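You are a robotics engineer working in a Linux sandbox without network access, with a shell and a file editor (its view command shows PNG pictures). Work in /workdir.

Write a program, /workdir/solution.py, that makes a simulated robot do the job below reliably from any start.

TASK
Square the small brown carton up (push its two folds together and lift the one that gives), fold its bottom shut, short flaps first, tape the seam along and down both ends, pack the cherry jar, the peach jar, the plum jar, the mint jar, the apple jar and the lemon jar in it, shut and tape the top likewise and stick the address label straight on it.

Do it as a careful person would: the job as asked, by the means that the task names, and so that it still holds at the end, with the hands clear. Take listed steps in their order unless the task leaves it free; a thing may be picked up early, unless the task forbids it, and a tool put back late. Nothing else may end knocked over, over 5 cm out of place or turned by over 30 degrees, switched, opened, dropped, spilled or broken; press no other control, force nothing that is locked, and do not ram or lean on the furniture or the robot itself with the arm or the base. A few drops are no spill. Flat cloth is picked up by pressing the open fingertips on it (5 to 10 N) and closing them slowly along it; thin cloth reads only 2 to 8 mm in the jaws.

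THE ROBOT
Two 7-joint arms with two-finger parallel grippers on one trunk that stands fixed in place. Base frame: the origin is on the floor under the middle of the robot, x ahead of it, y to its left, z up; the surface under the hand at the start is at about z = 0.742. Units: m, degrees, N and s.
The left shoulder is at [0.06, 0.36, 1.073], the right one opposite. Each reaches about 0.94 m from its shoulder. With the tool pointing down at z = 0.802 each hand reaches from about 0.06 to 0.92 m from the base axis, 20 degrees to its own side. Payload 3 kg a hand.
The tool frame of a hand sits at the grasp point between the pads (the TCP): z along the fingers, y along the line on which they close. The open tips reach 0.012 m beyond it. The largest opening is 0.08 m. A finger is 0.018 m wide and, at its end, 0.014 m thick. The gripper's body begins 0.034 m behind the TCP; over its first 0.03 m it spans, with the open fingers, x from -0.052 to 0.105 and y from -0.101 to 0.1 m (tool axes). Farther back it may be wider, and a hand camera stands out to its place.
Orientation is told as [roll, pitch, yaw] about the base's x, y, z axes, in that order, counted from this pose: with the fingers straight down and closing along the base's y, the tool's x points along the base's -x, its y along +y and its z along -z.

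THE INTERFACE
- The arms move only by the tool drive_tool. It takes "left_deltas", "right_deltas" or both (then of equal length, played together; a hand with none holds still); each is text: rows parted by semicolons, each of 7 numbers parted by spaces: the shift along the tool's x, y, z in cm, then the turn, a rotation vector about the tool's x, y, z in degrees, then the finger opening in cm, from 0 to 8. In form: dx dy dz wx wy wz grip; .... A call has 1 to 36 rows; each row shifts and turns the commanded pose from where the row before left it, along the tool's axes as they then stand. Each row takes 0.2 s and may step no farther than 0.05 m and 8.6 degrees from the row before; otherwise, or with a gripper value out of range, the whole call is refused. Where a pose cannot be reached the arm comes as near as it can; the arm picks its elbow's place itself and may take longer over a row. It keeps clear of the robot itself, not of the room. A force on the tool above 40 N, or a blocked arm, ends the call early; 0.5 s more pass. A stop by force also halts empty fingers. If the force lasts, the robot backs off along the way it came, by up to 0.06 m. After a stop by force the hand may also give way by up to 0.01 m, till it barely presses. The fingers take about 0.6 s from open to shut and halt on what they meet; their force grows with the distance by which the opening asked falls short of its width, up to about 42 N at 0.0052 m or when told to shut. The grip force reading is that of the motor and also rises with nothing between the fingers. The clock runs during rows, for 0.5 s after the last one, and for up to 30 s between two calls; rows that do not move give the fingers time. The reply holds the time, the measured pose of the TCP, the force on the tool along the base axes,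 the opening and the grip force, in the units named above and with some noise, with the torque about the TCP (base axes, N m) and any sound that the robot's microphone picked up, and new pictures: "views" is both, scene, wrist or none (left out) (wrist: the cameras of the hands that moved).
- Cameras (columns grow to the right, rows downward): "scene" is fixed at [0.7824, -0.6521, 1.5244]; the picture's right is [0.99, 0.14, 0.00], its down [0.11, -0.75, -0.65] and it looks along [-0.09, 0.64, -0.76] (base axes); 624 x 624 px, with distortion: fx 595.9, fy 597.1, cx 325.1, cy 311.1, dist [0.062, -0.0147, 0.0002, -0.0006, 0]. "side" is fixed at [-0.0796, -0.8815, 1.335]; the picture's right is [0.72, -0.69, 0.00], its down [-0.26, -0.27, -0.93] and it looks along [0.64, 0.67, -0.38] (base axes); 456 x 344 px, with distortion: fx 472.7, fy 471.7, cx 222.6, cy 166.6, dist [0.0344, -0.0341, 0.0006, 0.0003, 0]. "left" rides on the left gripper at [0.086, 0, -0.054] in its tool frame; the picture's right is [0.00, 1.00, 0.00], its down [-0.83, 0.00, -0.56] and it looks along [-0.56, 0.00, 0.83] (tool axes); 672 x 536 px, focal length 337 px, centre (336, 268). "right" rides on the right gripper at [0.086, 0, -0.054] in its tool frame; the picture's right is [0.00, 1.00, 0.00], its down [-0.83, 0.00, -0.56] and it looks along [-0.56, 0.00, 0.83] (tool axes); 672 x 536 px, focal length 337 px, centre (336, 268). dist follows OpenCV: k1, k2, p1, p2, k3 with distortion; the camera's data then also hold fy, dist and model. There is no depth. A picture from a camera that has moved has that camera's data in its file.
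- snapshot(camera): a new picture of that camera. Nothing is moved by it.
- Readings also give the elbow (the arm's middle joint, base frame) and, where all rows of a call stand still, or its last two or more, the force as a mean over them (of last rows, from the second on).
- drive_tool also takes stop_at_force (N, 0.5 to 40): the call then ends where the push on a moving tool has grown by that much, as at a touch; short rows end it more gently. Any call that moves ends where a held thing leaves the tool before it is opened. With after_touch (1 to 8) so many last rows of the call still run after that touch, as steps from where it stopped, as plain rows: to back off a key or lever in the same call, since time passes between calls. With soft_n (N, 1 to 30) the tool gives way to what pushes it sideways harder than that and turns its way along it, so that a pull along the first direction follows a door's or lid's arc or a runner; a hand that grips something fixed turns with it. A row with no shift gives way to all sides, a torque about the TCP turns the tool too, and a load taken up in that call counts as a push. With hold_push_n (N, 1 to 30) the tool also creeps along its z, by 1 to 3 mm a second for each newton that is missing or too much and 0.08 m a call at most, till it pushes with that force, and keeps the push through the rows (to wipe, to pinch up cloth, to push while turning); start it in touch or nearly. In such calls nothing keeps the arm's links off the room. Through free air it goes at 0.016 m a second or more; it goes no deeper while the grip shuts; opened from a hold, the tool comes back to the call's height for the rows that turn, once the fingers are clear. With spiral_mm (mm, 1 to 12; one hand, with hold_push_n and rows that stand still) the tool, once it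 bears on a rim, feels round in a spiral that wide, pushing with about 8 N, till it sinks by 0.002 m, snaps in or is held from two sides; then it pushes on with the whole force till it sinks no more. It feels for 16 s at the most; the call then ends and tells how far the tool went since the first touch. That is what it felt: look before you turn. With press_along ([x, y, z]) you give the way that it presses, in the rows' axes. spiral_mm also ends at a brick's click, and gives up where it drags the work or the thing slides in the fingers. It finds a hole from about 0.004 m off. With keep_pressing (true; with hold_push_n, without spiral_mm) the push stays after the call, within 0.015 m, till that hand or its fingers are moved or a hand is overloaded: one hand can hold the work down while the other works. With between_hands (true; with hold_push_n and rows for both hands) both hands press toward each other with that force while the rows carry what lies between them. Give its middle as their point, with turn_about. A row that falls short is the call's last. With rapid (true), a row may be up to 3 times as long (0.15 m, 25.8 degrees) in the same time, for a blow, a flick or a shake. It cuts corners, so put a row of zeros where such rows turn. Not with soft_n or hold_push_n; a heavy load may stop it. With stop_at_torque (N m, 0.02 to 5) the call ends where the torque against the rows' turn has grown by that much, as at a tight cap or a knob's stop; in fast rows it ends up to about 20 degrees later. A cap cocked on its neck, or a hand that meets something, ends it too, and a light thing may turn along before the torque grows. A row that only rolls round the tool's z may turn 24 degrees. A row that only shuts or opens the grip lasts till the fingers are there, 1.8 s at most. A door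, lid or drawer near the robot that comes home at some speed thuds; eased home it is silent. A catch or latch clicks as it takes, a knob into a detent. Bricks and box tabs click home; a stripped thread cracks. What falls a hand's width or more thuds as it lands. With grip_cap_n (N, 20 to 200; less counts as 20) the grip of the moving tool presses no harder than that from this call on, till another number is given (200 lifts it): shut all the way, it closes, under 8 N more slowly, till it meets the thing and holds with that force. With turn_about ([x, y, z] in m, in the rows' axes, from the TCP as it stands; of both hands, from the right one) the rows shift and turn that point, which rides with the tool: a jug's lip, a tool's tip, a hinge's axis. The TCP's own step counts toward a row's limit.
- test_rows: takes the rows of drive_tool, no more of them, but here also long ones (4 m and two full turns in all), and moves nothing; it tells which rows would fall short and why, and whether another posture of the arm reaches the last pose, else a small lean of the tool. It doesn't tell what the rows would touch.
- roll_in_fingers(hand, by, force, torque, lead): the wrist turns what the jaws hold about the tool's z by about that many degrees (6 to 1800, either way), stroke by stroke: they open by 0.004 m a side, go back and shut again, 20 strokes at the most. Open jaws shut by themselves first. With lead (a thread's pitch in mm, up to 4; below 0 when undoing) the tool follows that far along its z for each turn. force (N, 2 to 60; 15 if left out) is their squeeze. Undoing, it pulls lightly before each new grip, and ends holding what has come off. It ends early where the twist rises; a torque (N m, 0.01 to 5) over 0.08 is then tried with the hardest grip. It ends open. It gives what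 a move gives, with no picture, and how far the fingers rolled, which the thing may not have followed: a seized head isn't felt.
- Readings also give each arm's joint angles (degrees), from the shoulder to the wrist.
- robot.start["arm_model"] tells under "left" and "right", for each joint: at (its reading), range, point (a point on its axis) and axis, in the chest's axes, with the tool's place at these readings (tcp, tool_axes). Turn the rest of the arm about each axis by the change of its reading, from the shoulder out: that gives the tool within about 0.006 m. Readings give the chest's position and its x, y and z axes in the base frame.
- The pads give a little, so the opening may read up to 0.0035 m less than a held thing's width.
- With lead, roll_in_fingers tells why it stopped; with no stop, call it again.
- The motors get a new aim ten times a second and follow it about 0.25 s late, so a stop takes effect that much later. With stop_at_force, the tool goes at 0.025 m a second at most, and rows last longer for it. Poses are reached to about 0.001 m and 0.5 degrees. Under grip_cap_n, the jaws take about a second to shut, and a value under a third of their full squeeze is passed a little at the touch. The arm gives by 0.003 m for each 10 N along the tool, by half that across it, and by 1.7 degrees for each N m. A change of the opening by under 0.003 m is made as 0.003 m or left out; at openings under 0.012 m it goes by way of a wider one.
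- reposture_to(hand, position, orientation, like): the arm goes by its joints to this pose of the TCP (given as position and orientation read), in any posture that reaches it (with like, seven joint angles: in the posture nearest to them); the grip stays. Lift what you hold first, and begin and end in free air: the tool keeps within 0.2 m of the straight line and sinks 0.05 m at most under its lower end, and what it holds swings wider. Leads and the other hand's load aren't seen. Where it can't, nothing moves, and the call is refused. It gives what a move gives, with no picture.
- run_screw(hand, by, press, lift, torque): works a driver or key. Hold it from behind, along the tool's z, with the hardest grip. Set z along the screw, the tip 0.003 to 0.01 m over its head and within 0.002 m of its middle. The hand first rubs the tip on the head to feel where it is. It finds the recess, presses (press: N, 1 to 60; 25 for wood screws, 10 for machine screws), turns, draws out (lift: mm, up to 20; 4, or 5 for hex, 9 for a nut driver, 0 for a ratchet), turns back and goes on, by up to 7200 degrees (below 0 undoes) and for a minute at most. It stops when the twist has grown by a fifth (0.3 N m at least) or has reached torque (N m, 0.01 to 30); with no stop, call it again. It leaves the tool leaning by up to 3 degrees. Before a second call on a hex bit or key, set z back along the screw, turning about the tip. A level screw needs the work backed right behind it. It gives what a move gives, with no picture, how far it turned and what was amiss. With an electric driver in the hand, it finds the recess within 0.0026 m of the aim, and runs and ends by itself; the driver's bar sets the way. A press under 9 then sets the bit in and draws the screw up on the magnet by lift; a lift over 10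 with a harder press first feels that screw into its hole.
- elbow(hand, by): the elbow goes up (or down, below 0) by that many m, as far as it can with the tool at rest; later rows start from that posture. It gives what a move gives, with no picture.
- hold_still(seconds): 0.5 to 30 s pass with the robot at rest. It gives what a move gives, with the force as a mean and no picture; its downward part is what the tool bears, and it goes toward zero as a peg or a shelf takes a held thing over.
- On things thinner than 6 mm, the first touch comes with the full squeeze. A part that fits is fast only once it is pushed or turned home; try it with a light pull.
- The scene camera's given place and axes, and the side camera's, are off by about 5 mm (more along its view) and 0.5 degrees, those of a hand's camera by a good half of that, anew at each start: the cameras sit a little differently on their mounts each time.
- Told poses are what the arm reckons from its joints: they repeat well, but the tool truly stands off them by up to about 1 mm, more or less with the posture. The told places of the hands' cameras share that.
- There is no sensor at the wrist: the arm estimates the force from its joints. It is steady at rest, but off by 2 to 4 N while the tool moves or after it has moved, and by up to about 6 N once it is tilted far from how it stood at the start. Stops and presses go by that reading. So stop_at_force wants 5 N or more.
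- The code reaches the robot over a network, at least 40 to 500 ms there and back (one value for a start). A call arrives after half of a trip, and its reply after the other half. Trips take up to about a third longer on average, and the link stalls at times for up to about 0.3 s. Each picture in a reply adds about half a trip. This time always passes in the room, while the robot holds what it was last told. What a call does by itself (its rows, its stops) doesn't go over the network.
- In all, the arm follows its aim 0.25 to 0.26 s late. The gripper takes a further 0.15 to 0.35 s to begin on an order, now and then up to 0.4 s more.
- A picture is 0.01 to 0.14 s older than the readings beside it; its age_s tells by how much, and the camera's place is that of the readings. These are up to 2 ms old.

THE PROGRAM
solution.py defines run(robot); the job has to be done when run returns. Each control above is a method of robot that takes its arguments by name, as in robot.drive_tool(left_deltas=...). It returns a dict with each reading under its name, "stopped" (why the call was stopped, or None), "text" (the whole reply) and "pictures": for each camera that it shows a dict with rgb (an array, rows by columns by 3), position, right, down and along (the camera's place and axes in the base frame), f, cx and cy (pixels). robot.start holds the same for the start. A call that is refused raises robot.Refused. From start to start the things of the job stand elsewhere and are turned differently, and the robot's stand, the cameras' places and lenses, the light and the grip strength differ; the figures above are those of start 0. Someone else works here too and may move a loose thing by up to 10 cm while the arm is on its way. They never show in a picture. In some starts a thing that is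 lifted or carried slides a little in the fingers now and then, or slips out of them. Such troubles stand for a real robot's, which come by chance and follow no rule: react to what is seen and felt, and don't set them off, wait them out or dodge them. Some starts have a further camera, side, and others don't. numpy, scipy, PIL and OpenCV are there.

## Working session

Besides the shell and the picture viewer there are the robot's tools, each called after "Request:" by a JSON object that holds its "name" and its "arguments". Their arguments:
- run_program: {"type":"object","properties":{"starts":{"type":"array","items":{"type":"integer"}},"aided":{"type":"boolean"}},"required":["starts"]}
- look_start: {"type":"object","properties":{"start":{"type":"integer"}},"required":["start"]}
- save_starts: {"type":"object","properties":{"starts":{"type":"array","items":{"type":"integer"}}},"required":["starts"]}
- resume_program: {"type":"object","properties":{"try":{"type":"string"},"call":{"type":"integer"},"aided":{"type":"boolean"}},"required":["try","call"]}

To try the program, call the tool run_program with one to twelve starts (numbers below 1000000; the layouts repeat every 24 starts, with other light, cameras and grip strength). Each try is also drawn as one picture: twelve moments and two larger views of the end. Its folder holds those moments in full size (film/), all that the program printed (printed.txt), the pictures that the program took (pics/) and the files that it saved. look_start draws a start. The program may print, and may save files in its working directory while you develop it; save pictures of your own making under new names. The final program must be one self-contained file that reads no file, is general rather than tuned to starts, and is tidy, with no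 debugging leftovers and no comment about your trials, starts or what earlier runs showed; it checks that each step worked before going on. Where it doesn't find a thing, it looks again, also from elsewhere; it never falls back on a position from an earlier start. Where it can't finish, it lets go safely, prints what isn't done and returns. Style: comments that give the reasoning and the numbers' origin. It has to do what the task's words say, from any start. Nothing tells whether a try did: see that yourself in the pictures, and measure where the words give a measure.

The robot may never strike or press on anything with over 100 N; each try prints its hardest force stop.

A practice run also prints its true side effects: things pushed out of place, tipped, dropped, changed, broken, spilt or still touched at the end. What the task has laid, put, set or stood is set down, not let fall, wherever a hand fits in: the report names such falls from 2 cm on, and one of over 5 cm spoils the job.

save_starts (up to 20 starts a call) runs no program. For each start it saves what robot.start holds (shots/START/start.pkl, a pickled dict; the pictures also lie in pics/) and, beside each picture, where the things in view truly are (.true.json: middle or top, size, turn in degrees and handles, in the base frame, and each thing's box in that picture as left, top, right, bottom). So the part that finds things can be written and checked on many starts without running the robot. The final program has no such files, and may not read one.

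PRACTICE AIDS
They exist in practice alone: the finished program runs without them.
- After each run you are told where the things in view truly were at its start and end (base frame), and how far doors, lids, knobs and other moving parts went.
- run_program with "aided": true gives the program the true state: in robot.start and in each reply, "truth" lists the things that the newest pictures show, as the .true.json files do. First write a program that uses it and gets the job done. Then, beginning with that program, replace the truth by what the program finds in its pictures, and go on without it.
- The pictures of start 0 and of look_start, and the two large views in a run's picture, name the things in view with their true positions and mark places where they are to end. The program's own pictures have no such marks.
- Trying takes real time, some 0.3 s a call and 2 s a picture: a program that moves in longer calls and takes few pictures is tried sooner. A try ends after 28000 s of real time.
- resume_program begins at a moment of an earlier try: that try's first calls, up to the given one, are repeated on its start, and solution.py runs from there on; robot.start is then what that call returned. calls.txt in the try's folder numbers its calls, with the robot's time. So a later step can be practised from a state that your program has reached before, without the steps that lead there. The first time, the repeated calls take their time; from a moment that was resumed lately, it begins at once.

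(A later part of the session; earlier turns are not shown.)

```bash
cd /workdir; cat src/c_arms.py
```

```text
# ---------------------------------------------------------------- moving

SHOULDER = {"left": vec(0.06, 0.36, 1.073), "right": vec(0.06, -0.36, 1.073)}
CREEP = 0.002  # a row's step onto something stiff: a touch at 3 cm/s already jolts the arm with 40 N


class Pose:
    """Where a hand is to be: the TCP's place, the tool's axes and the finger opening."""

    def __init__(self, place, axes, grip):
        self.place, self.axes, self.grip = np.array(place, float), axes, grip

    def __add__(self, shift):
        return Pose(self.place + shift, self.axes, self.grip)

    def __sub__(self, shift):
        return self + -shift

    def opened(self, grip):
        return Pose(self.place, self.axes, grip)

    def raised_to(self, z):
        return self + Z * max(z - self.place[2], 0)

    def turned(self, rotation, pivot):
        return Pose(pivot + rotation @ (self.place - pivot), rotation @ self.axes, self.grip)

    def world(self, points):
        return self.place + points @ self.axes.T


def point_at(place, point, axes, grip):
    """The pose that brings a point which rides with the tool to a place."""
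    return Pose(place - axes @ point, axes, grip)


def touching(place, normal, axes, grip):
    """The pose in which the fingertips' nearest corners just touch a plane at a place."""
    half = grip / 200
    corners = box_corners((-0.009, 0.009), (-half - 0.014, -half, half, half + 0.014), (TIP,)) @ axes.T
    heights = corners @ normal
    nearest = np.average(corners, 0, np.exp((heights.min() - heights) / 0.002))
    return Pose(place - nearest - normal * (heights.min() - nearest @ normal), axes, grip)


def hand_parts(grip):
    """The hand as convex parts in tool axes, from the robot's description and its pictures."""
    xs, half = (-0.009, 0.009), grip / 200
    finger = np.vstack([box_corners(xs, (half, half + 0.014), (TIP, 0)),
                        box_corners(xs, (half, half + 0.013, half + 0.026), (-0.02, -0.034))])
    boxes = [((-0.031, 0.031), (-0.05, 0.05), (-0.1, -0.034)), ((-0.022, 0.022), (-0.101, 0.101), (-0.1, -0.034)),
             ((-0.052, -0.028), (-0.016, 0.016), (-0.077, -0.04)),   # a lump opposite the camera
             ((0.079, 0.105), (-0.013, 0.013), (-0.075, -0.049)),    # the camera
             ((0.03, 0.08), (-0.01, 0.01), (-0.085, -0.07)),         # its bracket
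             ((-0.045, 0.045), (-0.045, 0.045), (-0.25, -0.1))]      # the wrist
    return [finger, finger * (1, -1, 1)] + [
        box_corners(*(np.linspace(low, high, int((high - low) / 0.02) + 2) for low, high in box)) for box in boxes]


def spare_reach(hand, pose):
    """By the arm's model the wrist lies 0.21 m behind the TCP and 0.088 m aside, up to 0.719 m from the shoulder."""
    way = (pose.world(-0.21 * Z) - SHOULDER[hand]) @ pose.axes
    return 0.719 - np.hypot(way[2], norm(way[:2]) - 0.088)


def bearing(hand, place):
    away = place - SHOULDER[hand]
    return np.degrees(np.arctan2(away[1], away[0]))


def yaw_of(hand, pose):
    """The yaw of a hand that points about down, within the turn that its last joint allows (-209 to 119)."""
    yaw, middle = np.degrees(np.arctan2(-pose.axes[0, 1], pose.axes[1, 1])), bearing(hand, pose.place) - 45 * SIDE[hand]
    return middle + (yaw - middle + 180) % 360 - 180


class Arms:
    """Drives the hands through poses. Rows chain from the aim, not from the reading, so a push is kept up."""

    def __init__(self, robot):
        self.robot, self.reply = robot, robot.start
        self.aim = {hand: self.reading(hand) for hand in HANDS}
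        self.mounts = {hand: np.zeros(6) for hand in HANDS}
        self.sounds = ""

    def reading(self, hand):
        axes = Rotation.from_euler("xyz", self.reply[hand + "_orientation"], degrees=True).as_matrix() @ DOWN
        return Pose(self.reply[hand + "_position"], axes, min(100 * self.opening(hand), 8))

    def opening(self, hand):
        return max(self.reply[hand + "_opening"], 0)

    def lag(self, hand, point=np.zeros(3)):
        """How far a point of the tool stays from its aim: about 0.5 mm for each newton."""
        return self.reading(hand).world(point) - self.aim[hand].world(point)

    def note(self, reply, hands, expected_stop=False):
        self.reply = reply
        self.sounds += " ".join(line for line in reply["text"].split("\n") if "heard" in line)
        failed = reply["stopped"] or next((line for line in reply["text"].split("\n") if "short by" in line), None)
        for hand in HANDS if reply["stopped"] else hands if failed else ():  # a stop also drops the other hand's aim
            self.aim[hand] = self.reading(hand).opened(self.aim[hand].grip)
        if failed and not (expected_stop and reply["stopped"]):
            raise (Slipped if "left the tool" in failed else Jolted if "force" in failed else Trouble)(failed)

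    def go(self, hand, *poses, **options):
        self.together({hand: poses}, **options)

    def both(self, poses_of, **options):
        self.together({hand: poses_of(hand) for hand in HANDS}, **options)

    def together(self, ways, step=0.04, swing=8.0, wait=0, **options):
        """Straight from pose to pose, at most step and swing a row, then wait rows at rest."""
        stops = {hand: [self.aim[hand]] for hand in ways}
        for goals in zip(*ways.values()):
            legs = [(hand, stops[hand][-1], goal) for hand, goal in zip(ways, goals)]
            turns = [Rotation.from_matrix(start.axes.T @ goal.axes) for _, start, goal in legs]
            count = max(1, *(norm(goal.place - start.place) / step for _, start, goal in legs),
                        *(np.degrees(rotation.magnitude()) / swing for rotation in turns))
            for share in np.linspace(0, 1, int(np.ceil(count - 1e-6)) + 1)[1:]:
                for (hand, start, goal), rotation in zip(legs, turns):
                    axes = start.axes @ Rotation.from_rotvec(rotation.as_rotvec() * share).as_matrix()
                    stops[hand].append(Pose(start.place + (goal.place - start.place) * share, axes, goal.grip))
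        stops = {hand: poses + poses[-1:] * wait for hand, poses in stops.items()}
        for first in range(0, len(next(iter(stops.values()))) - 1, 36):
            rows = {}
            for hand, poses in stops.items():
                part = poses[first:first + 37]
                rows[hand + "_deltas"] = "; ".join(map(self.row, part, part[1:]))
                self.aim[hand] = part[-1]
            self.note(self.robot.drive_tool(**rows, **options), ways, "stop_at_force" in options)
            if self.reply["stopped"]:
                break

    @staticmethod
    def row(start, goal):
        rotation = Rotation.from_matrix(start.axes.T @ goal.axes).as_rotvec(degrees=True)
        shift = 100 * (goal.place - start.place) @ start.axes
        return " ".join(f"{value:.4f}" for value in (*shift, *rotation, goal.grip))

    def shift(self, hand, by, **options):
        self.go(hand, self.aim[hand] + by, **options)

    def creep(self, hand, *poses, **options):
        """Slowly onto something stiff. If the touch stops the arms even so, both take up their aims once more."""
        holding = self.aim[other(hand)]
        try:
            self.go(hand, *poses, step=CREEP, wait=2, **options)
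        except Jolted:
            self.go(other(hand), holding, step=CREEP)
            self.go(hand, *poses, step=CREEP / 2, wait=2, **options)

    def press(self, hand, direction, lag, point=np.zeros(3)):
        """Moves on till a point of the tool lags by that much. Returns the way to the touch and the aim's whole way."""
        free, width, gone, behind, touches = self.lag(hand, point), self.opening(hand), 0, 0, []
        while behind < lag - 0.0004 and len(touches) < 4:  # what gives way to four pushes would only slide off
            if gone > 0.03:
                raise Trouble("nothing is felt where the carton should be")
            gone += lag - behind
            self.creep(hand, self.aim[hand] + direction * (lag - behind))
            behind = (free - self.lag(hand, point)) @ direction
            if self.aim[hand].grip == 0 and self.opening(hand) > width + 0.0002:
                behind = lag  # what the fingers hold begins to turn in them and so takes no more
            touches += [gone - behind] * int(behind > 0.0018)  # less may be the joints' friction
        return touches[0], gone

    def set_grip(self, hand, grip, **options):
        self.creep(hand, self.aim[hand].opened(grip), **options)

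    def repose(self, hand, pose, like=None):
        """Through free air by the joints, into the posture nearest to like; else elbow up."""
        if like is None:
            heading = -SIDE[hand] * bearing(hand, pose.place)
            like = (heading, 15, 0, 115, 0, 52, heading + SIDE[hand] * yaw_of(hand, pose))
        orientation = Rotation.from_matrix(pose.axes @ DOWN).as_euler("xyz", degrees=True)
        self.note(self.robot.reposture_to(hand=hand, position=pose.place.tolist(), orientation=orientation.tolist(),
                                          like=[float(angle) for angle in like]), [hand])
        self.aim[hand] = pose.opened(self.aim[hand].grip)

    def view(self, hand, picture):
        """A picture with both hands and the other forearm blanked out."""
        margin, hiding = box_corners(*[(-0.004, 0.004)] * 3), []
        for each in HANDS:
            pose = self.reading(each)
            parts = hand_parts(pose.grip)[:5 if each == hand else None]  # the rest lies behind its own camera
            hiding += [pose.world((part[:, None] + margin).reshape(-1, 3)) for part in parts]
            if each != hand:
                joints = (pose.world(-0.21 * Z), self.reply[each + "_elbow"])
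                hiding.append(np.vstack([joint + box_corners(*[(-0.07, 0.07)] * 3) for joint in joints]))
        return View(hand, picture, hiding, self.mounts[hand])

    def picture(self, hand):
        return self.robot.snapshot(camera=hand)["pictures"][hand]

    def look(self, *hands):
        return [self.view(hand, self.picture(hand)) for hand in hands]
```

```bash
cd /workdir; cat src/d_room.py; cat src/e_poses.py
```

```text
# ---------------------------------------------------------------- what stands where

TRANSIT = TABLE + 0.19  # the TCP's height on its way: above the upright carton's open flaps
JAR_OPEN = 6.4          # 9 mm to spare on each side of a jar
PARK_GRIP = -0.008      # the TCP over the lid when a jar is set aside,
PACK_GRIP = 0.004       # and when it is packed: the hand's body must stay above the carton's rim
PARKING = (PARK_GRIP, PACK_GRIP), sorted(range(-44, 45, 4), key=abs)  # the heights and leans open to the former
TWISTS = np.arange(-105, 196, 7.5)  # the hand's yaws against its arm that the last joint allows


def outside(points, frame, *ranges):
    """The distance of points from a rectangle (ranges of a and n) or a box (also of h) in a frame."""
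    local = frame.local(points)[..., :len(ranges)]
    low, high = np.transpose(ranges)
    return norm(np.maximum(0, np.maximum(low - local, local - high)))


def upright_grip(place, yaw, lean, grip):
    """Leaning about the line on which the fingers close keeps the pads upright on a jar."""
    return Pose(place, turn(Z, yaw) @ down(pitch=-lean), grip)


class Room:
    """The things on the table as last seen, and the room that they leave for the hands."""

    def __init__(self):
        self.jars = {}      # the middles of the lids, for the jars that are yet to be packed
        self.gun = self.label = self.leaflet = None
        self.carton = None  # while it stands open, with its long flaps spread
        self.front = self.right = self.wall = None

    def roofs(self):
        """What a jar can stand under: the label's free end and the spread flaps, whose last 15 mm give way."""
        roofs = [(self.label, (-LABEL_L / 2, 0), (-LABEL_W / 2, LABEL_W / 2), 0.001)]
        return roofs + [(self.carton, (-HALF_L, HALF_L), (-0.14, 0.14), 0.01)] * bool(self.carton)

    def clearance(self, points, but=(), floor=-1.0):
        """The least distance from points to all that stands there. Roofs count as solid down to floor below them."""
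        blocks = [(self.gun, (-0.06, 0.06), (-0.012, 0.012), (-1, 0.018)),
                  (self.gun, (0.06, 0.25), (-0.05, 0.08), (-1, 0.028)),
                  (self.label, (-0.033, 0.086), (-0.06, 0.06), (-1, 0))]  # its feeder
        blocks += [(self.carton, (-0.11, 0.11), (-0.08, 0.08), (-1, FLAP))] * bool(self.carton)
        blocks += [(*roof, (floor, top)) for *roof, top in self.roofs()]
        a, n, h = self.leaflet.local(points).T
        ahead = np.maximum(LEAFLET_SLOPE * h - a, 0) / np.hypot(1, LEAFLET_SLOPE)
        gaps = [self.wall - points[:, 1], np.hypot(ahead, np.maximum(abs(n) - LEAFLET_HALF, 0))]
        gaps += [outside(points, *block) for block in blocks]
        gaps += [np.hypot(np.maximum(norm((points - lid)[:, :2]) - JAR_R, 0), np.maximum(points[:, 2] - lid[2], 0))
                 for name, lid in self.jars.items() if name not in but]
        return np.min(gaps)

    def room_for(self, pose, but=(), floor=-1.0):
        return self.clearance(pose.world(np.vstack(hand_parts(pose.grip))), but, floor)

    def in_carton(self, place):
        return bool(self.carton) and outside(place, self.carton, (-HALF_L, HALF_L), (-HALF_W, HALF_W)) == 0

    def room_on_way(self, name, lid, pose, way_out):
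        """For a hand that comes down way_out from a jar, slides in round it, and leaves with it by the same way."""
        if any(outside(lid + way_out, *roof) < JAR_R + 0.002 for *roof, _ in self.roofs()):
            return 0.0
        gaps = [self.room_for(pose + way_out, [name])]
        for share in (0, 1 / 3, 2 / 3) if way_out.any() else ():
            jar = lid + circle(JAR_R, 12) + (share + 1 / 3) * way_out - 0.01 * Z
            gaps += [self.room_for(pose + share * way_out, [name], -0.012), self.clearance(jar, [name], -0.012)]
        return min(gaps)

    def jar_grip(self, hand, name, lid, heights, leans, slide=0.0, twists=TWISTS):
        """The handiest way to stand round a jar, as (yaw, lean, height, way out), or None."""
        if self.in_carton(lid):  # it slipped in there: the hand fits in as it does for packing
            a, n, _ = self.carton.local(lid)
            yaw = self.carton.heading + (-50 if abs(a) < 0.02 else 0 if a > 0 else 180)
            return (yaw, leans[0], PACK_GRIP + CARD, 0 * Z) if abs(a) < 0.058 and abs(n) < 0.035 else None
        best, best_score = None, -np.inf
        for height, lean, twist in product(heights, leans, twists):
            # Beyond 12 mm more room is of no use; then the least twist and lean and the deepest grip win.
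            cost = 2e-5 * abs(twist) + 1e-4 * abs(lean) + 0.2 * height
            if 0.012 - cost < best_score:
                continue
            yaw = bearing(hand, lid) - SIDE[hand] * twist
            pose, way_out = upright_grip(lid + height * Z, yaw, lean, JAR_OPEN), slide * turn(Z, yaw) @ X
            # Close to the robot a hand that leans would line up with its forearm, where the wrist is singular.
            singular = norm((pose.world(-0.21 * Z) - SHOULDER[hand])[:2]) < 0.45 + 0.004 * abs(lean)
            spare = min(spare_reach(hand, each) for each in (pose, pose + way_out, pose.raised_to(TRANSIT) + way_out))
            if spare > 0.007 and not singular:
                free = min(self.room_on_way(name, lid, pose, way_out), spare / 2, 0.012)
                if free > 0.003 and free - cost > best_score:
                    best, best_score = (yaw, lean, height, way_out), free - cost
        return best

    def any_grip(self, hand, name, heights, leans):
        """From under a roof a jar is drawn out level."""
        grips = (self.jar_grip(hand, name, self.jars[name], heights, leans, slide)
                 for slide in (0, 0.02, -0.02, 0.04, -0.04, 0.06, -0.06))
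        return next(filter(None, grips), None)

    def notice_jars(self, views, middle, reach, ignore=lambda place: False):
        """Takes the jars' places from new pictures, also of those that were moved. Returns the names seen."""
        seen, strays = {}, []
        for group in gather_lids(views, middle, reach):
            place = lid_place(group)
            known = [name for name, lid in self.jars.items() if norm(lid - place) < 0.015]
            if known:
                seen[known[0]] = place
            elif not ignore(place):
                strays.append(group)
        missing = [name for name in self.jars if name not in seen]
        for name, group in name_jars(strays, missing, self.jars).items():
            if norm(lid_place(group) - self.jars[name]) < 0.13:  # things are moved by 0.1 m at most
                seen[name] = lid_place(group)
        self.jars.update(seen)
        return list(seen)


# ---------------------------------------------------------------- the hands on the carton
# A standing carton's frame has a along the seam, away from the robot, and h = 0 at the long flaps' creases.

BOTTOM_UP = TABLE + FLAP + WALL_H + 0.0005  # it stands on its open top flaps
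UPRIGHT = TABLE + WALL_H + 0.0025           # it stands on its shut bottom
PINCH = 0.058                               # a flap is pinched this far from its crease
PINCH_TWIST = 15                            # this slant in the flap's plane keeps the wrist off its singularity


def squeeze_poses(flat, angle, push, heights):
    """Both hands at the folds of the lying carton when it is open by angle, each aimed push into it.

    The left fingers, shut, block the left fold with the edge of their tips. The right hand hooks the
    right fold with one finger and lifts it round the lower end of the right wall.
    """
    # The rising left wall passes under the lump on the left hand, which then backs off and serves as its stop.
    back = max(0, 0.04 - 0.055 * cos(angle) / sin(angle))
    # The hook stays a little below the fold, so that it cannot slip over it.
    lift = 0.15 * (sin(angle) - sin(2)) - np.interp(angle, [20, 60, 90], [0, 0.004, 0.006])
    inward = 0.15 * (1 - cos(angle)) - np.interp(angle, [10, 90], [0, 0.003])
    blocker = flat.down(-90, np.interp(angle, [10, 30], [-4, 0]))  # once upright, its camera clears the tape gun
    return {"left": point_at(flat.at(0, FOLD + back - push, heights["left"]), vec(-0.009, 0, TIP), blocker, 0),
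            "right": point_at(flat.at(0, inward + push - FOLD, heights["right"] + lift), vec(0, -0.04, TIP),
                              flat.down(0, 15), 8)}


def shear_pose(box, hand, angle, offset, lean, reach=PINCH):
    """A hand on the long flap of a standing carton whose corners stand at angle, offset along that flap.

    The flap is bent outward by lean, or the two hands would not get past each other.
    """
    side = SIDE[hand]
    crease = box.at(side * HALF_W * cos(angle) + offset, side * HALF_W * sin(angle))
    return Pose(crease + reach * Z, box.down(pitch=PINCH_TWIST), 0).turned(turn(box.along, -side * lean), crease)


def flap_way(outward, angle):
    """Along a flap from its crease, and out of its outer face. At 0 it is upright, at 90 shut."""
    return Z * cos(angle) - outward * sin(angle), outward * cos(angle) + Z * sin(angle)


def on_flap(crease, outward, angle, distance, axes, grip, face=1):
    along, normal = flap_way(outward, angle)
    return touching(crease + along * distance + face * normal * CARD / 2, face * normal, axes, grip)


def splay_pose(box, hand, angle):
    """Shut fingers on the inner face of a long flap."""
    side = SIDE[hand]
    axes = box.down(-90 * side, -side * np.interp(angle, [-40, 10], [0, 15]))
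    return on_flap(box.at(0, side * HALF_W), side * box.left, angle, 0.06, axes, 0, face=-1)


def crease_pose(box, skew, hand, angle):
    """Shut fingers on the outer face of a short flap: the left hand on the far one, the right on the near one."""
    side = SIDE[hand]
    # Off the middle the pushes would skew the carton, so the hands make room for each other by leaning apart.
    if hand == "left":
        axes = box.down(-180, np.interp(angle, [0, 80], [-18, -8]), np.interp(angle, [0, 70], [0, 17]))
    else:
        axes = box.down(0, np.interp(angle, [0, 80], [10, 8]), np.interp(angle, [0, 70], [-10, -15]))
    crease = box.at(side * HALF_L, 0, -0.0035)  # a card lower than the long flaps' creases
    distance = np.interp(angle, [-20, 20, 100], [0.063, 0.055, 0.047])
    return on_flap(crease, side * turn(Z, -skew) @ box.along, angle, distance, axes, 0)


def fold_pose(box, hand, angle):
    """Open fingers on the outer face of a long flap. A flap that is spread far rides on their sides."""
    side, left = SIDE[hand], hand == "left"
    lean = np.interp(angle, [-88, -65, 0, 80], [20, 30, 30, 40 if left else 42])  # less at first: the camera is low
    outward, steep = side * box.left, max(angle, -lean)
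    crease = box.at(-0.025 if left else 0.035, side * HALF_W)
    crease = crease + FLAP * (flap_way(outward, angle)[0] - flap_way(outward, steep)[0])
    axes = box.down(-90 * side, -side * lean)
    return on_flap(crease, outward, steep, np.interp(angle, [-30, 20], [0.062, 0.042 if left else 0.05]), axes, 8)


def rim_pose(box, a, n, lean):
    """Open fingers on the carton's top, leaning outward. Their pads grip only up to a lean of 12 degrees."""
    side = np.sign(n)
    return touching(box.at(a, n, CARD / 2), Z, box.down(-90 * side, -lean * side), 8)


def clamp_pose(hand, middle, heading, roll, push):
    """A level hand whose open fingertips press flat on a long wall, where their pads grip."""
    side, axes = SIDE[hand], turn(Z, heading) @ turn(Y, roll)
    place = middle + axes @ Y * side * (HALF_W + CARD / 2 + TIP - push)
    return Pose(place, axes @ np.column_stack([-Z, side * X, -side * Y]), 4)


TAIL = 0.053     # the tape runs a little over half way down each end, as the leaflet shows
GUN_HANDLE = 0.022
# The gun is gripped at the front of its handle, 5 cm behind its balance point. A weak grip would let its nose
# sink; so the hand goes deep and leans back till the lump on its body lies on the handle and props it.
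GUN_GRIP, GUN_LEAN = vec(0.05, 0, -0.011), turn(Y, 17)
OVER_HANDLE = (0.01, 0.065), (-0.101, 0.101)  # there the hand's body comes lower than a jar's lid


class GunHold:
    """How the gun sits in the left fingers."""

    def __init__(self, rim=None):
        self.rim = rim    # where the hand's camera saw its hub's rim when it was gripped
        self.askew = 0.0  # the hand is turned by this much on the handle, in the gun's plane
        self.slid = 0.0   # the gun has slid out by this much toward its nose

    @property
    def axes(self):
        """The tool's, in the gun's frame."""
        return turn(Z, self.askew) @ down(180) @ GUN_LEAN

    @property
    def roller(self):
        """Its place in the tool's axes."""
        return (GUN_ROLLER - GUN_GRIP + self.slid * X) @ self.axes

    def pose(self, box, a, h, pitch, n=0.0):
        """The hand with the roller at a place. At pitch 90 the gun points down, at more back to the robot."""
        pitch = max(pitch, 74 - self.askew)  # the wrist turns no farther
        nose = box.along * cos(pitch) - Z * sin(pitch)
        gun = np.column_stack([nose, np.cross(box.left, nose), box.left])
        return point_at(box.at(a, n, h), self.roller, gun @ self.axes, 0)


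def gun_pose(gun):
    """The left hand on the gun where it lies."""
    return Pose(gun.at(*GUN_GRIP), gun.axes @ GunHold().axes, 0)


LABEL_BITE = 0.015  # how far the fingertips reach over the label's end
LABEL_N = -0.034    # it goes on the right top flap, beside the seam, as the leaflet shows


def label_pose(tip, heading, slant, grip):
    """The right hand, 37 degrees from level and closing up and down, with its fingertips at a place.

    slant turns the fingers to the right in the plane in which they pinch.
    """
    return point_at(tip, TIP * Z, turn(Z, heading) @ down(90, 0, 37 - 90) @ turn(Y, slant), grip)
```

```bash
cd /workdir; sed -n 1,480p src/f_job.py
```

```text
# ---------------------------------------------------------------- the job

# Survey stations: x, distance to each side, z, yaw (camera outward), roll (outward), pitch.
STATIONS = ((0.70, 0.225, 1.05, 0, 0, 0), (0.68, 0.225, 1.05, 0, 0, 22), (0.70, 0.27, 1.04, 90, 15, 0))
# Where the jars go, in the task's order: a, n, the hand's yaw and lean, and the side to which the jar is
# then pushed. The hand cannot reach the corners, and the middle ones go first, while there is room for it.
SLOTS = ((0, -0.027, -50, 0, 0), (0, 0.027, -50, 0, 0), (0.05, 0.015, 0, 5, 1),
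         (0.05, -0.015, 0, 5, 0), (-0.05, -0.015, 180, 5, -1), (-0.05, 0.015, 180, 5, 0))
# Postures with the right hand at the carton's near end and the left one at its far end, the elbows apart.
NEAR_END, FAR_END = (0, 0, 35, 135, 15, 30, -6), (-5, 30, 30, 90, -5, 50, -130)
# With the elbow straight up, the left shoulder does not wind itself up to its stop while the gun goes round the carton.
GUN_ALOFT = (5, 14, 0, 95, 0, 90, -170)


class Job:
    def __init__(self, robot):
        self.arms, self.room = Arms(robot), Room()
        self.flat, self.angle = None, 2.0  # the lying carton and how far it is open
        self.work = None                   # where it is to stand
        self.box, self.skew = None, 0.0    # the standing carton and how far it is out of square
        self.spread = (-85, -85)           # the angles at which its long flaps rest
        self.packed = []                   # the places of the jars in it
        self.gun_home = None               # where the tape gun lay, while it is away from there
        self.hold = None                   # how it sits in the fingers, while it is held

    def withdraw(self, *hands):
        """Up, and back to the hand's own side."""
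        for hand in hands:
            self.arms.go(hand, self.arms.aim[hand].raised_to(0.98))
            y = min(self.work.origin[1] + 0.38 * SIDE[hand], self.room.wall - 0.22)
            self.arms.repose(hand, Pose((0.52, y, 1.07), DOWN, 8))

    def flank(self):
        """Both hands over the standing carton's sides, cameras outward. The one nearer its middle goes first."""
        box = self.box
        for hand in sorted(HANDS, key=lambda hand: abs(box.local(self.arms.aim[hand].place)[1])):
            self.arms.repose(hand, Pose(box.at(0, 0.14 * SIDE[hand], 0.16), box.down(-90 * SIDE[hand]), 8))

    # ------------------------------------------------------------ finding things

    def survey(self):
        arms = self.arms
        views = [arms.view(hand, arms.reply["pictures"][hand]) for hand in HANDS]
        for hand in HANDS:  # the readings are rounded; from here on the aims are known exactly
            arms.repose(hand, arms.aim[hand], arms.reply[hand + "_joint angles"])
        # The carton lies where both hands reach; the stations are laid round it.
        middle = locate(views, lying_outline, cardness, TABLE, (0.69, 0.03, 0), (0.12, 0.15), 24)[0].origin[1]
        for shift in (vec(0, 0, 0), vec(-0.06, 0.03, 0.03), vec(0.02, -0.04, -0.03)):
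            for x, across, z, yaw, roll, pitch in STATIONS:
                arms.both(lambda hand: [Pose(shift + (x, middle - 0.02 + SIDE[hand] * across, z),
                                             down(-SIDE[hand] * yaw, SIDE[hand] * roll, pitch), 8)], wait=1)
                views += arms.look(*HANDS)
            missing = self.read_room(views, middle)
            if not missing:
                return self.choose_work_place()
            views = views[-2 * len(STATIONS):]
        raise Trouble("not found: " + ", ".join(missing))

    def read_room(self, views, middle):
        """Finds everything in the survey's pictures and returns what is missing."""
        room = self.room
        lids = name_jars(gather_lids(views, (0.76, middle), (0.25, 0.55)), list(JAR_TINTS))
        self.arms.mounts = fit_mounts([group for group in lids.values() if len(group) > 1])
        for view in views:
            view.remount(self.arms.mounts[view.hand])
        room.jars = {name: lid_place(group) for name, group in lids.items()}
        # The gun is looked for left of the carton, the label's feeder right of it and the leaflet behind it.
        fits = {"carton": locate(views, lying_outline, cardness, TABLE, (0.69, middle, 0), 0.13, 24),
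                "tape gun": locate(views, gun_outline, redness, GUN_Z, (0.7, middle + 0.35, 0), 0.16, 36, *HANDLE_FIT),
                "label": locate(views, label_outline, whiteness, LABEL_Z, (0.78, middle - 0.36, 0), 0.19, 42),
                "leaflet": locate(views, leaflet_outline, greyness, TABLE, (0.87, middle, 0), (0.06, 0.1), 6)}
        self.flat, room.gun, room.label, room.leaflet = (frame for frame, _, _ in fits.values())
        room.front, right, room.wall = table_edges(views, middle)
        room.right = min(right, room.label.origin[1] - 0.06)  # the feeder stands on the table
        return [name for name, (_, _, share) in fits.items() if share < 0.35] + [
            name + " jar" for name in JAR_TINTS if len(lids.get(name, ())) < 2]

    def choose_work_place(self):
        """At the table's edge and turned by 20 degrees, both arms get round the carton, the gun too.

        Of those places it takes the one nearest the middle that leaves the hands clear of gun and feeder.
        """
        def merit(box):
            poses = [fold_pose(box, hand, -88) + 0.025 * SIDE[hand] * box.left for hand in HANDS]
            poses += [clamp_pose(hand, box.at(-0.068, 0, 0.05), box.heading, 0, -0.025) for hand in HANDS]
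            poses += [fold_pose(box, "right", 90), rim_pose(box, 0, -0.068, 38),
                      clamp_pose("right", box.origin + (0.07, 0, 0.084), 10, 90, -0.01)]
            free = min(self.room.room_for(pose, self.room.jars) for pose in poses)
            return min(free, 0.015) - 0.02 * abs(box.origin[1] - 0.02)

        places = [Frame(self.room.front + 0.068, y, 20, UPRIGHT) for y in np.arange(-0.01, 0.131, 0.01)]
        self.work = max(places, key=merit)

    def find_lying(self, views, angles, spread):
        """Fits the lying carton, which is open by about one of these angles."""
        fits = [locate(views, lying_outline, cardness, TABLE, self.flat.pose, 0.12, 18, [angle], [spread])
                for angle in angles]
        flat, (angle,), share = max(fits, key=lambda fit: fit[2])
        if share > 0.4:
            self.flat, self.angle = flat, angle
        return share > 0.4

    def look_at_lying(self, angles, spread):
        """Both cameras look in from above the folds."""
        arms = self.arms
        for shift in (0, -0.05, 0.04):
            flat = self.flat
            arms.together({hand: [arms.aim[hand].raised_to(0.93)] for hand in HANDS})
            poses = {"left": Pose(flat.at(shift, 0.15, 0.24), flat.down(-90), 8),
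                     "right": Pose(flat.at(shift, -0.17, 0.24), flat.down(0, 15), 8)}
            for hand in sorted(HANDS, key=lambda hand: abs(flat.local(arms.aim[hand].place)[1])):
                arms.repose(hand, poses[hand])
            arms.together({hand: [pose] for hand, pose in poses.items()})
            views = arms.look(*HANDS)
            self.room.notice_jars(views, flat.origin[:2], (0.22, 0.42))
            if self.find_lying(views, angles, spread):
                return
        raise Trouble("the lying carton is not to be seen")

    def find_box(self, views, flaps):
        """Fits the standing carton, its long flaps at about these angles. Returns their angles, or None."""
        skew, spread = (0, 0.1) if min(flaps) > 60 else (self.skew, 3)  # shut flaps hold it square
        box, (*angles, skew), share = locate(views, top_outline, cardness, self.box.origin[2], self.box.pose, 0.12, 15,
                                             [*flaps, skew], [8, 8, spread])
        if share < 0.4:
            return None
        self.box, self.skew = box, skew
        return angles

    def side_views(self, failure, hands=HANDS, lift=0.0):
        """The hands' cameras look in from the sides, from another place each time that they are asked."""
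        for a, h in ((0, 0.15), (-0.04, 0.2), (0.04, 0.18)):
            box = self.box
            self.arms.together({hand: [Pose(box.at(a, 0.13 * SIDE[hand], h + lift), box.down(-90 * SIDE[hand]), 8)]
                                for hand in hands}, wait=1)
            yield self.arms.look(*hands)
        raise Trouble(failure)

    def look_at_box(self, flaps, hands=HANDS):
        looks = self.side_views("the standing carton is not to be seen", hands)
        return next(filter(None, (self.find_box(views, flaps) for views in looks)))

    def look_at_open_box(self, lean):
        """Makes sure that the carton stands square, with its flaps up. From high up the fingers hide none of them."""
        self.flank()
        for views in self.side_views("the carton is not seen to stand open and square", lift=0.08):
            box, (_, skew), share = locate(views, rim_outline, cardness, self.box.origin[2], self.box.pose, 0.12, 21,
                                           [lean, 0], [4, 5])
            if share > 0.65 and abs(skew) < 8:
                self.box = box
                return

    # ------------------------------------------------------------ jars

    def hand_for(self, name):
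        return "left" if self.room.jars[name][1] > self.work.origin[1] else "right"

    def keep_out(self):
        """Where the carton or the hands will come down to a jar's height before the jars are packed."""
        if self.room.carton:
            return []
        zones = [(self.work, (-0.165, 0.165), (-0.09, 0.09)), (self.work, (-0.115, 0.125), (-0.16, 0.16)),
                 (self.work, (-0.09, -0.045), (-0.195, 0.195)),  # the cameras, when the carton is turned over
                 (self.room.gun, *OVER_HANDLE)]
        if self.box is None:
            zones += [(self.flat, (-FLAT_DEPTH, FLAT_DEPTH), (-FOLD, FOLD)),
                      (self.flat, (-0.101, 0.101), (0, FOLD + 0.08)),             # the left hand's body
                      (self.flat, (-0.025, 0.025), (-FOLD - 0.1, FOLD + 0.165))]  # its camera, and the right hand
        return zones

    def in_the_way(self, lid, margin=0.006):
        return any(outside(lid, *zone) < JAR_R + margin for zone in self.keep_out())

    def packable(self, hand, name, lid):
        return all(self.room.jar_grip(hand, name, lid, [PACK_GRIP], [lean]) for lean in (0, 5))

    def must_move(self, name):
        """Whether a jar can be taken and is in the way, or has a better place where an upright hand gets at it."""
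        hand, lid = self.hand_for(name), self.room.jars[name]
        if not self.in_the_way(lid) and self.packable(hand, name, lid):
            return False
        grip = self.room.any_grip(hand, name, *PARKING)
        return bool(grip and self.free_spot(hand, name, *grip[1:3], self.in_the_way(lid)))

    def clear_the_table(self):
        """Near jars go first, which makes room for a hand that leans over to the far ones."""
        jars = self.room.jars
        for _ in range(2 * len(JAR_TINTS)):
            name = next(filter(self.must_move, sorted(jars, key=lambda name: jars[name][0])), None)
            if not name:
                break
            self.carry(name, self.set_aside)
        if any(self.in_the_way(lid, 0) for lid in jars.values()):
            raise Trouble("the jars cannot be cleared away")

    def carry(self, name, errand, *details):
        """Runs an errand with a jar and tells whether it got there. One that slips out is found and stood up."""
        arms, hand = self.arms, self.hand_for(name)
        if arms.aim[other(hand)].place[2] < 1.05:
            self.withdraw(other(hand))
        with suppress(Slipped):
            errand(hand, name, *details)
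            return True
        for _ in range(4):
            fallen = self.look_below(hand, name)
            if not fallen:
                return False
            with suppress(Slipped):
                self.stand_up(hand, name, fallen)
        raise Trouble(f"the {name} jar does not get back on its foot")

    def look_below(self, hand, name):
        """Finds a jar that has left the hand. Returns its Frame if it lies on its side."""
        arms, views, sightings = self.arms, [], []
        below = self.room.jars[name] = vec(*arms.aim[hand].place[:2], TABLE + JAR_H)
        arms.go(hand, arms.aim[hand].raised_to(TRANSIT), arms.aim[hand].raised_to(TRANSIT + 0.05).opened(8))
        for yaw in (0, -90, 20, -60):
            arms.repose(hand, Pose((min(below[0], 0.75), below[1], TRANSIT + 0.08), down(yaw * SIDE[hand]), 8))
            views += arms.look(hand)
            if name in self.room.notice_jars(views[-1:], below[:2], 0.2, self.is_packed):
                # A lying jar's label can pass for a lid, but not at the same place from two sides.
                if any(norm(self.room.jars[name] - place) < 0.004 for place in sightings):
                    return None
                sightings.append(self.room.jars[name])
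        fallen = find_fallen_jar(views, name, below, 0.2)
        if self.room.in_carton(fallen.origin) if fallen else not sightings:
            raise Trouble(f"the {name} jar slipped out and is lost or out of reach")
        return fallen

    def stand_up(self, hand, name, fallen):
        """Lays a fallen jar where there is room, grips it anew leaning toward its lid, and leans the other way.

        The hand keeps off the table up to 31 degrees. That is enough: a jar settles upright from a tilt of up to 39.
        """
        arms, over = self.arms, vec(*fallen.at(0.006, 0)[:2], TABLE + JAR_H)
        lying, tilted = -0.027, -0.011  # the TCP against a standing jar's lid, when the jar touches the table
        # Jaws that stand nearly across the jar turn it into line.
        twists = TWISTS[abs(sin(bearing(hand, over) - SIDE[hand] * TWISTS - fallen.heading)) < sin(16)]
        grip = self.room.jar_grip(hand, name, over, [lying], (0, -10, 10), twists=twists)
        if not grip:
            raise Trouble(f"the {name} jar lies where there is no room for the hand")
        yaw, lean, *_ = grip
        toward_lid = -31 * np.sign(cos(yaw - fallen.heading))
        pose = upright_grip(over + lying * Z, yaw, lean, JAR_OPEN + 0.4)
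        self.swing_to(hand, pose.raised_to(TRANSIT).place, yaw, lean)
        arms.go(hand, pose + 0.06 * Z, pose + 0.025 * Z, step=0.02)
        arms.creep(hand, pose)
        for setting in ((lean, lying, toward_lid), (-toward_lid, tilted, -toward_lid)):
            arms.set_grip(hand, 0, grip_cap_n=200)
            if not self.holds_jar(hand):
                return arms.set_grip(hand, JAR_OPEN)
            self.set_down(hand, name, *setting)

    def free_spot(self, hand, name, lean, height, at_need):
        """The free place nearest the table's front on the hand's side and the yaw to set a jar down there, or None.

        At need it may be one from which the jar has to be moved once more before it is packed.
        """
        room, side = self.room, SIDE[hand]
        leftmost = room.wall - 0.1 - 0.2 * sin(abs(lean))  # the hand's body and its wrist swing round as it turns
        spots = [vec(x, y, TABLE + JAR_H) for x in np.arange(room.front + 0.045, 0.82, 0.01)
                 for y in np.arange(room.right + 0.04, leftmost, 0.01) if side * (y - self.work.origin[1]) > 0]
        spots.sort(key=lambda spot: spot[0] + 0.4 * side * spot[1])
        spots = [spot for spot in spots if not self.in_the_way(spot, 0.012)]
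        for space, final in [(0.022, True), (0.012, True)] + [(0.008, False)] * at_need:
            for spot in spots:
                if room.clearance(spot + circle(JAR_R, 12) - JAR_H * Z, [name]) > space:
                    grip = room.jar_grip(hand, name, spot, [height], [lean])
                    if grip and (not final or self.packable(hand, name, spot)):
                        return spot, grip[0]
        return None

    def swing_to(self, hand, place, yaw, lean, **options):
        """Moves an upright hand, turning it the way round that its last joint allows."""
        start = self.arms.aim[hand]
        goal = upright_grip(place, yaw, lean, start.grip)
        twist = yaw_of(hand, goal) - yaw_of(hand, start)
        halfway = Pose((start.place + goal.place) / 2, turn(Z, -twist / 2) @ goal.axes, start.grip)
        self.arms.go(hand, *([halfway] if abs(twist) > 90 else []), goal, **options)

    def take_jar(self, hand, name, heights, leans):
        """Looks at the jar from close above, grips it and lifts it. Returns the grip's lean and height."""
        arms, room = self.arms, self.room
        arms.go(hand, arms.aim[hand].raised_to(TRANSIT).opened(JAR_OPEN))
        hover = 0.06
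        for _ in range(8):
            lid = room.jars[name]
            grip = room.any_grip(hand, name, heights, leans)
            if not grip:
                raise Cramped(f"no way to grip the {name} jar")
            yaw, lean, height, way_out = grip
            self.swing_to(hand, vec(*lid[:2], TRANSIT) + way_out, yaw, lean)
            arms.go(hand, upright_grip(lid + hover * Z + way_out, yaw, lean, JAR_OPEN), step=0.03, wait=1)
            seen = room.notice_jars(arms.look(hand), lid[:2], 0.14, self.is_packed)
            moved = norm(room.jars[name] - lid) > 0.008
            if name in seen and hover < 0.15 and not moved:
                pose = upright_grip(room.jars[name] + height * Z, yaw, lean, JAR_OPEN)
                with suppress(Trouble):  # a finger that meets the lid stops the hand
                    arms.go(hand, pose.raised_to(lid[2] + 0.025) + way_out, pose + way_out, pose, step=0.012, wait=1)
                    arms.set_grip(hand, 0, grip_cap_n=200)
                    if self.holds_jar(hand):
                        drawn = pose.opened(0) + 0.003 * Z
                        arms.go(hand, drawn, drawn + way_out, drawn + way_out + 0.017 * Z, step=0.01)
                    if self.holds_jar(hand):
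                        return lean, height
                arms.set_grip(hand, JAR_OPEN)
                clear = pose + way_out
                arms.go(hand, clear.raised_to(arms.aim[hand].place[2]), clear + 0.05 * Z, step=0.012)
            hover = 0.06 if name in seen else min(hover + 0.08, 0.25)  # from higher up it sees more
            arms.go(hand, arms.aim[hand].raised_to(TRANSIT))
        raise Cramped(f"the {name} jar cannot be picked up")

    def holds_jar(self, hand):
        return abs(self.arms.opening(hand) - 2 * JAR_R) < 0.006

    def is_packed(self, place):
        return any(norm(self.box.local(place)[:2] - slot) < 0.025 for slot in self.packed)

    def set_aside(self, hand, name):
        lean, height = self.take_jar(hand, name, *PARKING)
        self.set_down(hand, name, lean, height, lean)
        self.arms.go(hand, self.arms.aim[hand].raised_to(TRANSIT), step=0.025)

    def set_down(self, hand, name, lean, height, lean_after):
        """Lowers the held jar onto a free place. The hand stays round it, open."""
        arms = self.arms
        found = self.free_spot(hand, name, lean_after, height, True)
        if not found:
            raise Trouble(f"no room for the {name} jar")
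        spot, yaw = found
        # The jar's foot passes over the feeder, or over the spread flaps.
        carry = (UPRIGHT + 0.03 if self.room.carton else LABEL_Z + 0.015) + JAR_H + height
        arms.go(hand, arms.aim[hand].raised_to(carry), step=0.03)
        self.swing_to(hand, vec(*spot[:2], carry), yaw, lean, step=0.03)
        pose = upright_grip(spot + height * Z, yaw, lean, 0)
        arms.go(hand, pose + 0.02 * Z, pose + 0.01 * Z, step=0.02)
        arms.creep(hand, pose)
        arms.set_grip(hand, JAR_OPEN)
        arms.go(hand, upright_grip(pose.place, yaw, lean_after, JAR_OPEN), swing=5)
        self.room.jars[name] = spot

    # ------------------------------------------------------------ squaring up

    def square_up(self):
        """Pushes the folds together and lifts the right one, whose hinge lies higher, till the walls stand upright."""
        # The fingers' edges are set at the two hinges; a carton that stays flat is tried a little higher or lower.
        for left, right in ((0.0034, 0.0095), (0.0027, 0.0085), (0.0042, 0.0105), (0.0027, 0.0105)):
            for _ in range(3):
                self.clear_the_table()
                self.look_at_lying([self.angle], 0.1 if self.angle < 5 else 6)
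                if not any(map(self.in_the_way, self.room.jars.values())):
                    break
            risen = True
            with suppress(Trouble):  # after a stop by force the cameras tell how far it got
                risen = self.open_by_folds({"left": left, "right": right})
            apart = 0.02 * self.flat.left
            self.arms.both(lambda hand: [self.arms.aim[hand] + SIDE[hand] * apart + 0.005 * Z], step=0.006)
            if risen:
                self.look_at_lying(range(4, 45, 8), 4)
                if self.angle > 18:
                    return
        raise Trouble("the carton stays flat")

    def open_by_folds(self, heights):
        arms, flat = self.arms, self.flat

        def follow(angles, push, **options):
            poses = [squeeze_poses(flat, angle, push(angle), heights) for angle in angles]
            arms.both(lambda hand: [pose[hand] for pose in poses], wait=1, **options)

        beside = squeeze_poses(flat, 2, -0.015, heights)
        arms.both(lambda hand: [beside[hand].raised_to(0.9), beside[hand] + 0.015 * Z], step=0.03)
        follow([2], lambda angle: -0.015, step=0.004)
        follow([2], lambda angle: 0.012, step=0.004)  # about 22 N

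        def push(angle):
            return np.interp(angle, [8, 20, 40], [0.012, 0.006, 0.002])

        follow(range(4, 35, 2), push, step=0.01)
        # If the walls have risen, the folds are now 0.345 m apart; a carton that lifts like a plank keeps its 0.36.
        span = norm(arms.reading("left").world(vec(-0.009, 0, TIP)) - arms.reading("right").world(vec(0, -0.04, TIP)))
        opened = span < 0.351
        if opened:
            follow([*range(36, 50, 2), *range(50, 58), *range(58, 93, 2)], push, step=0.01)  # at 54 it meets the lump
            follow([92], lambda angle: -0.012, step=0.003)  # the hook gets off the wall's top before it sinks
            follow(range(89, 19, -3), lambda angle: -0.012, step=0.02)
        else:
            follow(range(32, 1, -3), push, step=0.01)
        return opened

    def stand_bottom_up(self):
        """Stands the carton on its top flaps and opens it past square, since its creases spring back by 48 degrees."""
        arms, flat = self.arms, self.flat
        self.withdraw("right")
        # The upper wall's bottom flap is pinched in line with the carton's balance point.
        offset = -HALF_W * cos(self.angle)
        crease = flat.at(-WALL_H / 2, FOLD - HALF_L + offset, 0.0055 + 2 * HALF_W * sin(self.angle))

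        def carrying(place, dip, grip=0):
            return Pose(place, flat.down(-90, PINCH_TWIST, dip - 90), grip)

        # The hand dips by 25 degrees to keep its body off the table. The carton gives way by 6 mm as the flap bends up.
        pinch = carrying(crease + (PINCH - 0.006) * (Z * sin(20) - flat.along * cos(20)), 25, 8)
        ready = pinch - 0.05 * flat.along
        arms.repose("left", carrying(ready.place + 0.14 * Z, 90))
        arms.go("left", carrying(ready.place + 0.1 * Z, 50, 8), ready + 0.03 * Z, ready)
        arms.go("left", pinch, step=0.015, wait=1)
        self.pinch_flap("left")

        def hanging(dip):
            """The carton is above the jars by the time that it swings out of the place where it lay."""
            free = np.interp(dip, [25, 64], [0.015, JAR_H + 0.012])
            hangs = (PINCH + WALL_H + FLAP) * sin(dip) + 0.09 * cos(dip)
            return carrying(vec(*pinch.place[:2], TABLE + free + hangs), dip)

        box = Frame(*self.work.pose, BOTTOM_UP)
        angle = 39  # it was opened to 88, and off its side its weight no longer holds it shut
        stand = shear_pose(box, "left", angle, offset, 0)
        arms.go("left", *map(hanging, range(25, 91, 13)), stand + (JAR_H + 0.016) * Z, stand + 0.02 * Z,
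                step=0.025, swing=6)
        arms.go("left", stand - 0.003 * Z, step=0.004, wait=2)
        reach = np.clip(arms.reading("left").place[2] - BOTTOM_UP, PINCH - 0.004, PINCH + 0.01)
        self.box = box

        offsets = {"left": offset, "right": -0.02}  # away from the sharp corner, where a finger would not fit in

        def shear(angles, lean=22, hands=HANDS, **options):
            arms.together({hand: [shear_pose(box, hand, each, offsets[hand], lean, reach) for each in angles]
                           for hand in hands}, **options)

        shear([angle], 10, ["left"], swing=5)  # any more and the stiff crease would tip the carton
        pinch = shear_pose(box, "right", angle, offsets["right"], 14, reach).opened(6.6)
        arms.repose("right", pinch + 0.08 * Z - 0.03 * box.left)
        arms.go("right", pinch + 0.045 * Z, pinch, step=0.015, wait=1)
        self.pinch_flap("right")
        # The corners stop at 135 degrees; then the flaps begin to twist the fingers open.
        shear(np.linspace(angle, 128, 20), wait=1)
        pinched = sum(map(arms.opening, HANDS))
        for each in range(137, 153, 3):
            shear([each], wait=2)
            if sum(map(arms.opening, HANDS)) > pinched + 0.001:
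                break
        shear([each], wait=25)  # the set grows for some seconds
        shear(np.linspace(each, 88, 13))
        shear([88], lean=18, wait=1)
        for hand in ("right", "left"):
            arms.set_grip(hand, 4)
        arms.both(lambda hand: [arms.aim[hand] + 0.07 * Z + 0.04 * SIDE[hand] * box.left], step=0.025)

    def pinch_flap(self, hand):
        self.arms.set_grip(hand, 0, grip_cap_n=25)
        if not 0.0015 < self.arms.opening(hand) < 0.012:
            raise Trouble("the fingers missed the flap")

    # ------------------------------------------------------------ folding

    def splay(self, lean):
        """Bends the long flaps, which now lean out by lean, to 150 degrees. From there they spring back to level."""
        self.look_at_open_box(lean)
        arms, box = self.arms, self.box
        arms.both(lambda hand: [splay_pose(box, hand, 12) + 0.06 * Z, splay_pose(box, hand, 12)], step=0.025)
        arms.both(lambda hand: [splay_pose(box, hand, angle) for angle in range(0, -151, -10)], wait=8)
        arms.both(lambda hand: [splay_pose(box, hand, angle) for angle in range(-135, -59, 15)]
                  + [splay_pose(box, hand, -60) + 0.08 * Z])
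        self.spread = self.look_at_box((-85, -85))
        if max(self.spread) > -60:
            raise Trouble("a long flap does not stay out of the way")

    def fold_shut(self, deepest):
        """Short flaps first, then the long ones. The right hand is left holding both of these down."""
        arms, box = self.arms, self.box
        # The short flaps are overbent, both at once so that the carton stays put; they then rest at about 60 degrees.
        creasing = partial(crease_pose, box, self.skew)
        arms.repose("right", creasing("right", -24) + 0.1 * Z, NEAR_END)
        arms.repose("left", creasing("left", -24) + 0.1 * Z, FAR_END)
        arms.both(lambda hand: [creasing(hand, -24) + 0.05 * Z, creasing(hand, -24)], step=0.025)
        arms.both(lambda hand: [creasing(hand, angle) for angle in np.linspace(0, deepest, 12)], wait=12)
        arms.both(lambda hand: [*(creasing(hand, angle) for angle in range(deepest, 29, -15)),
```

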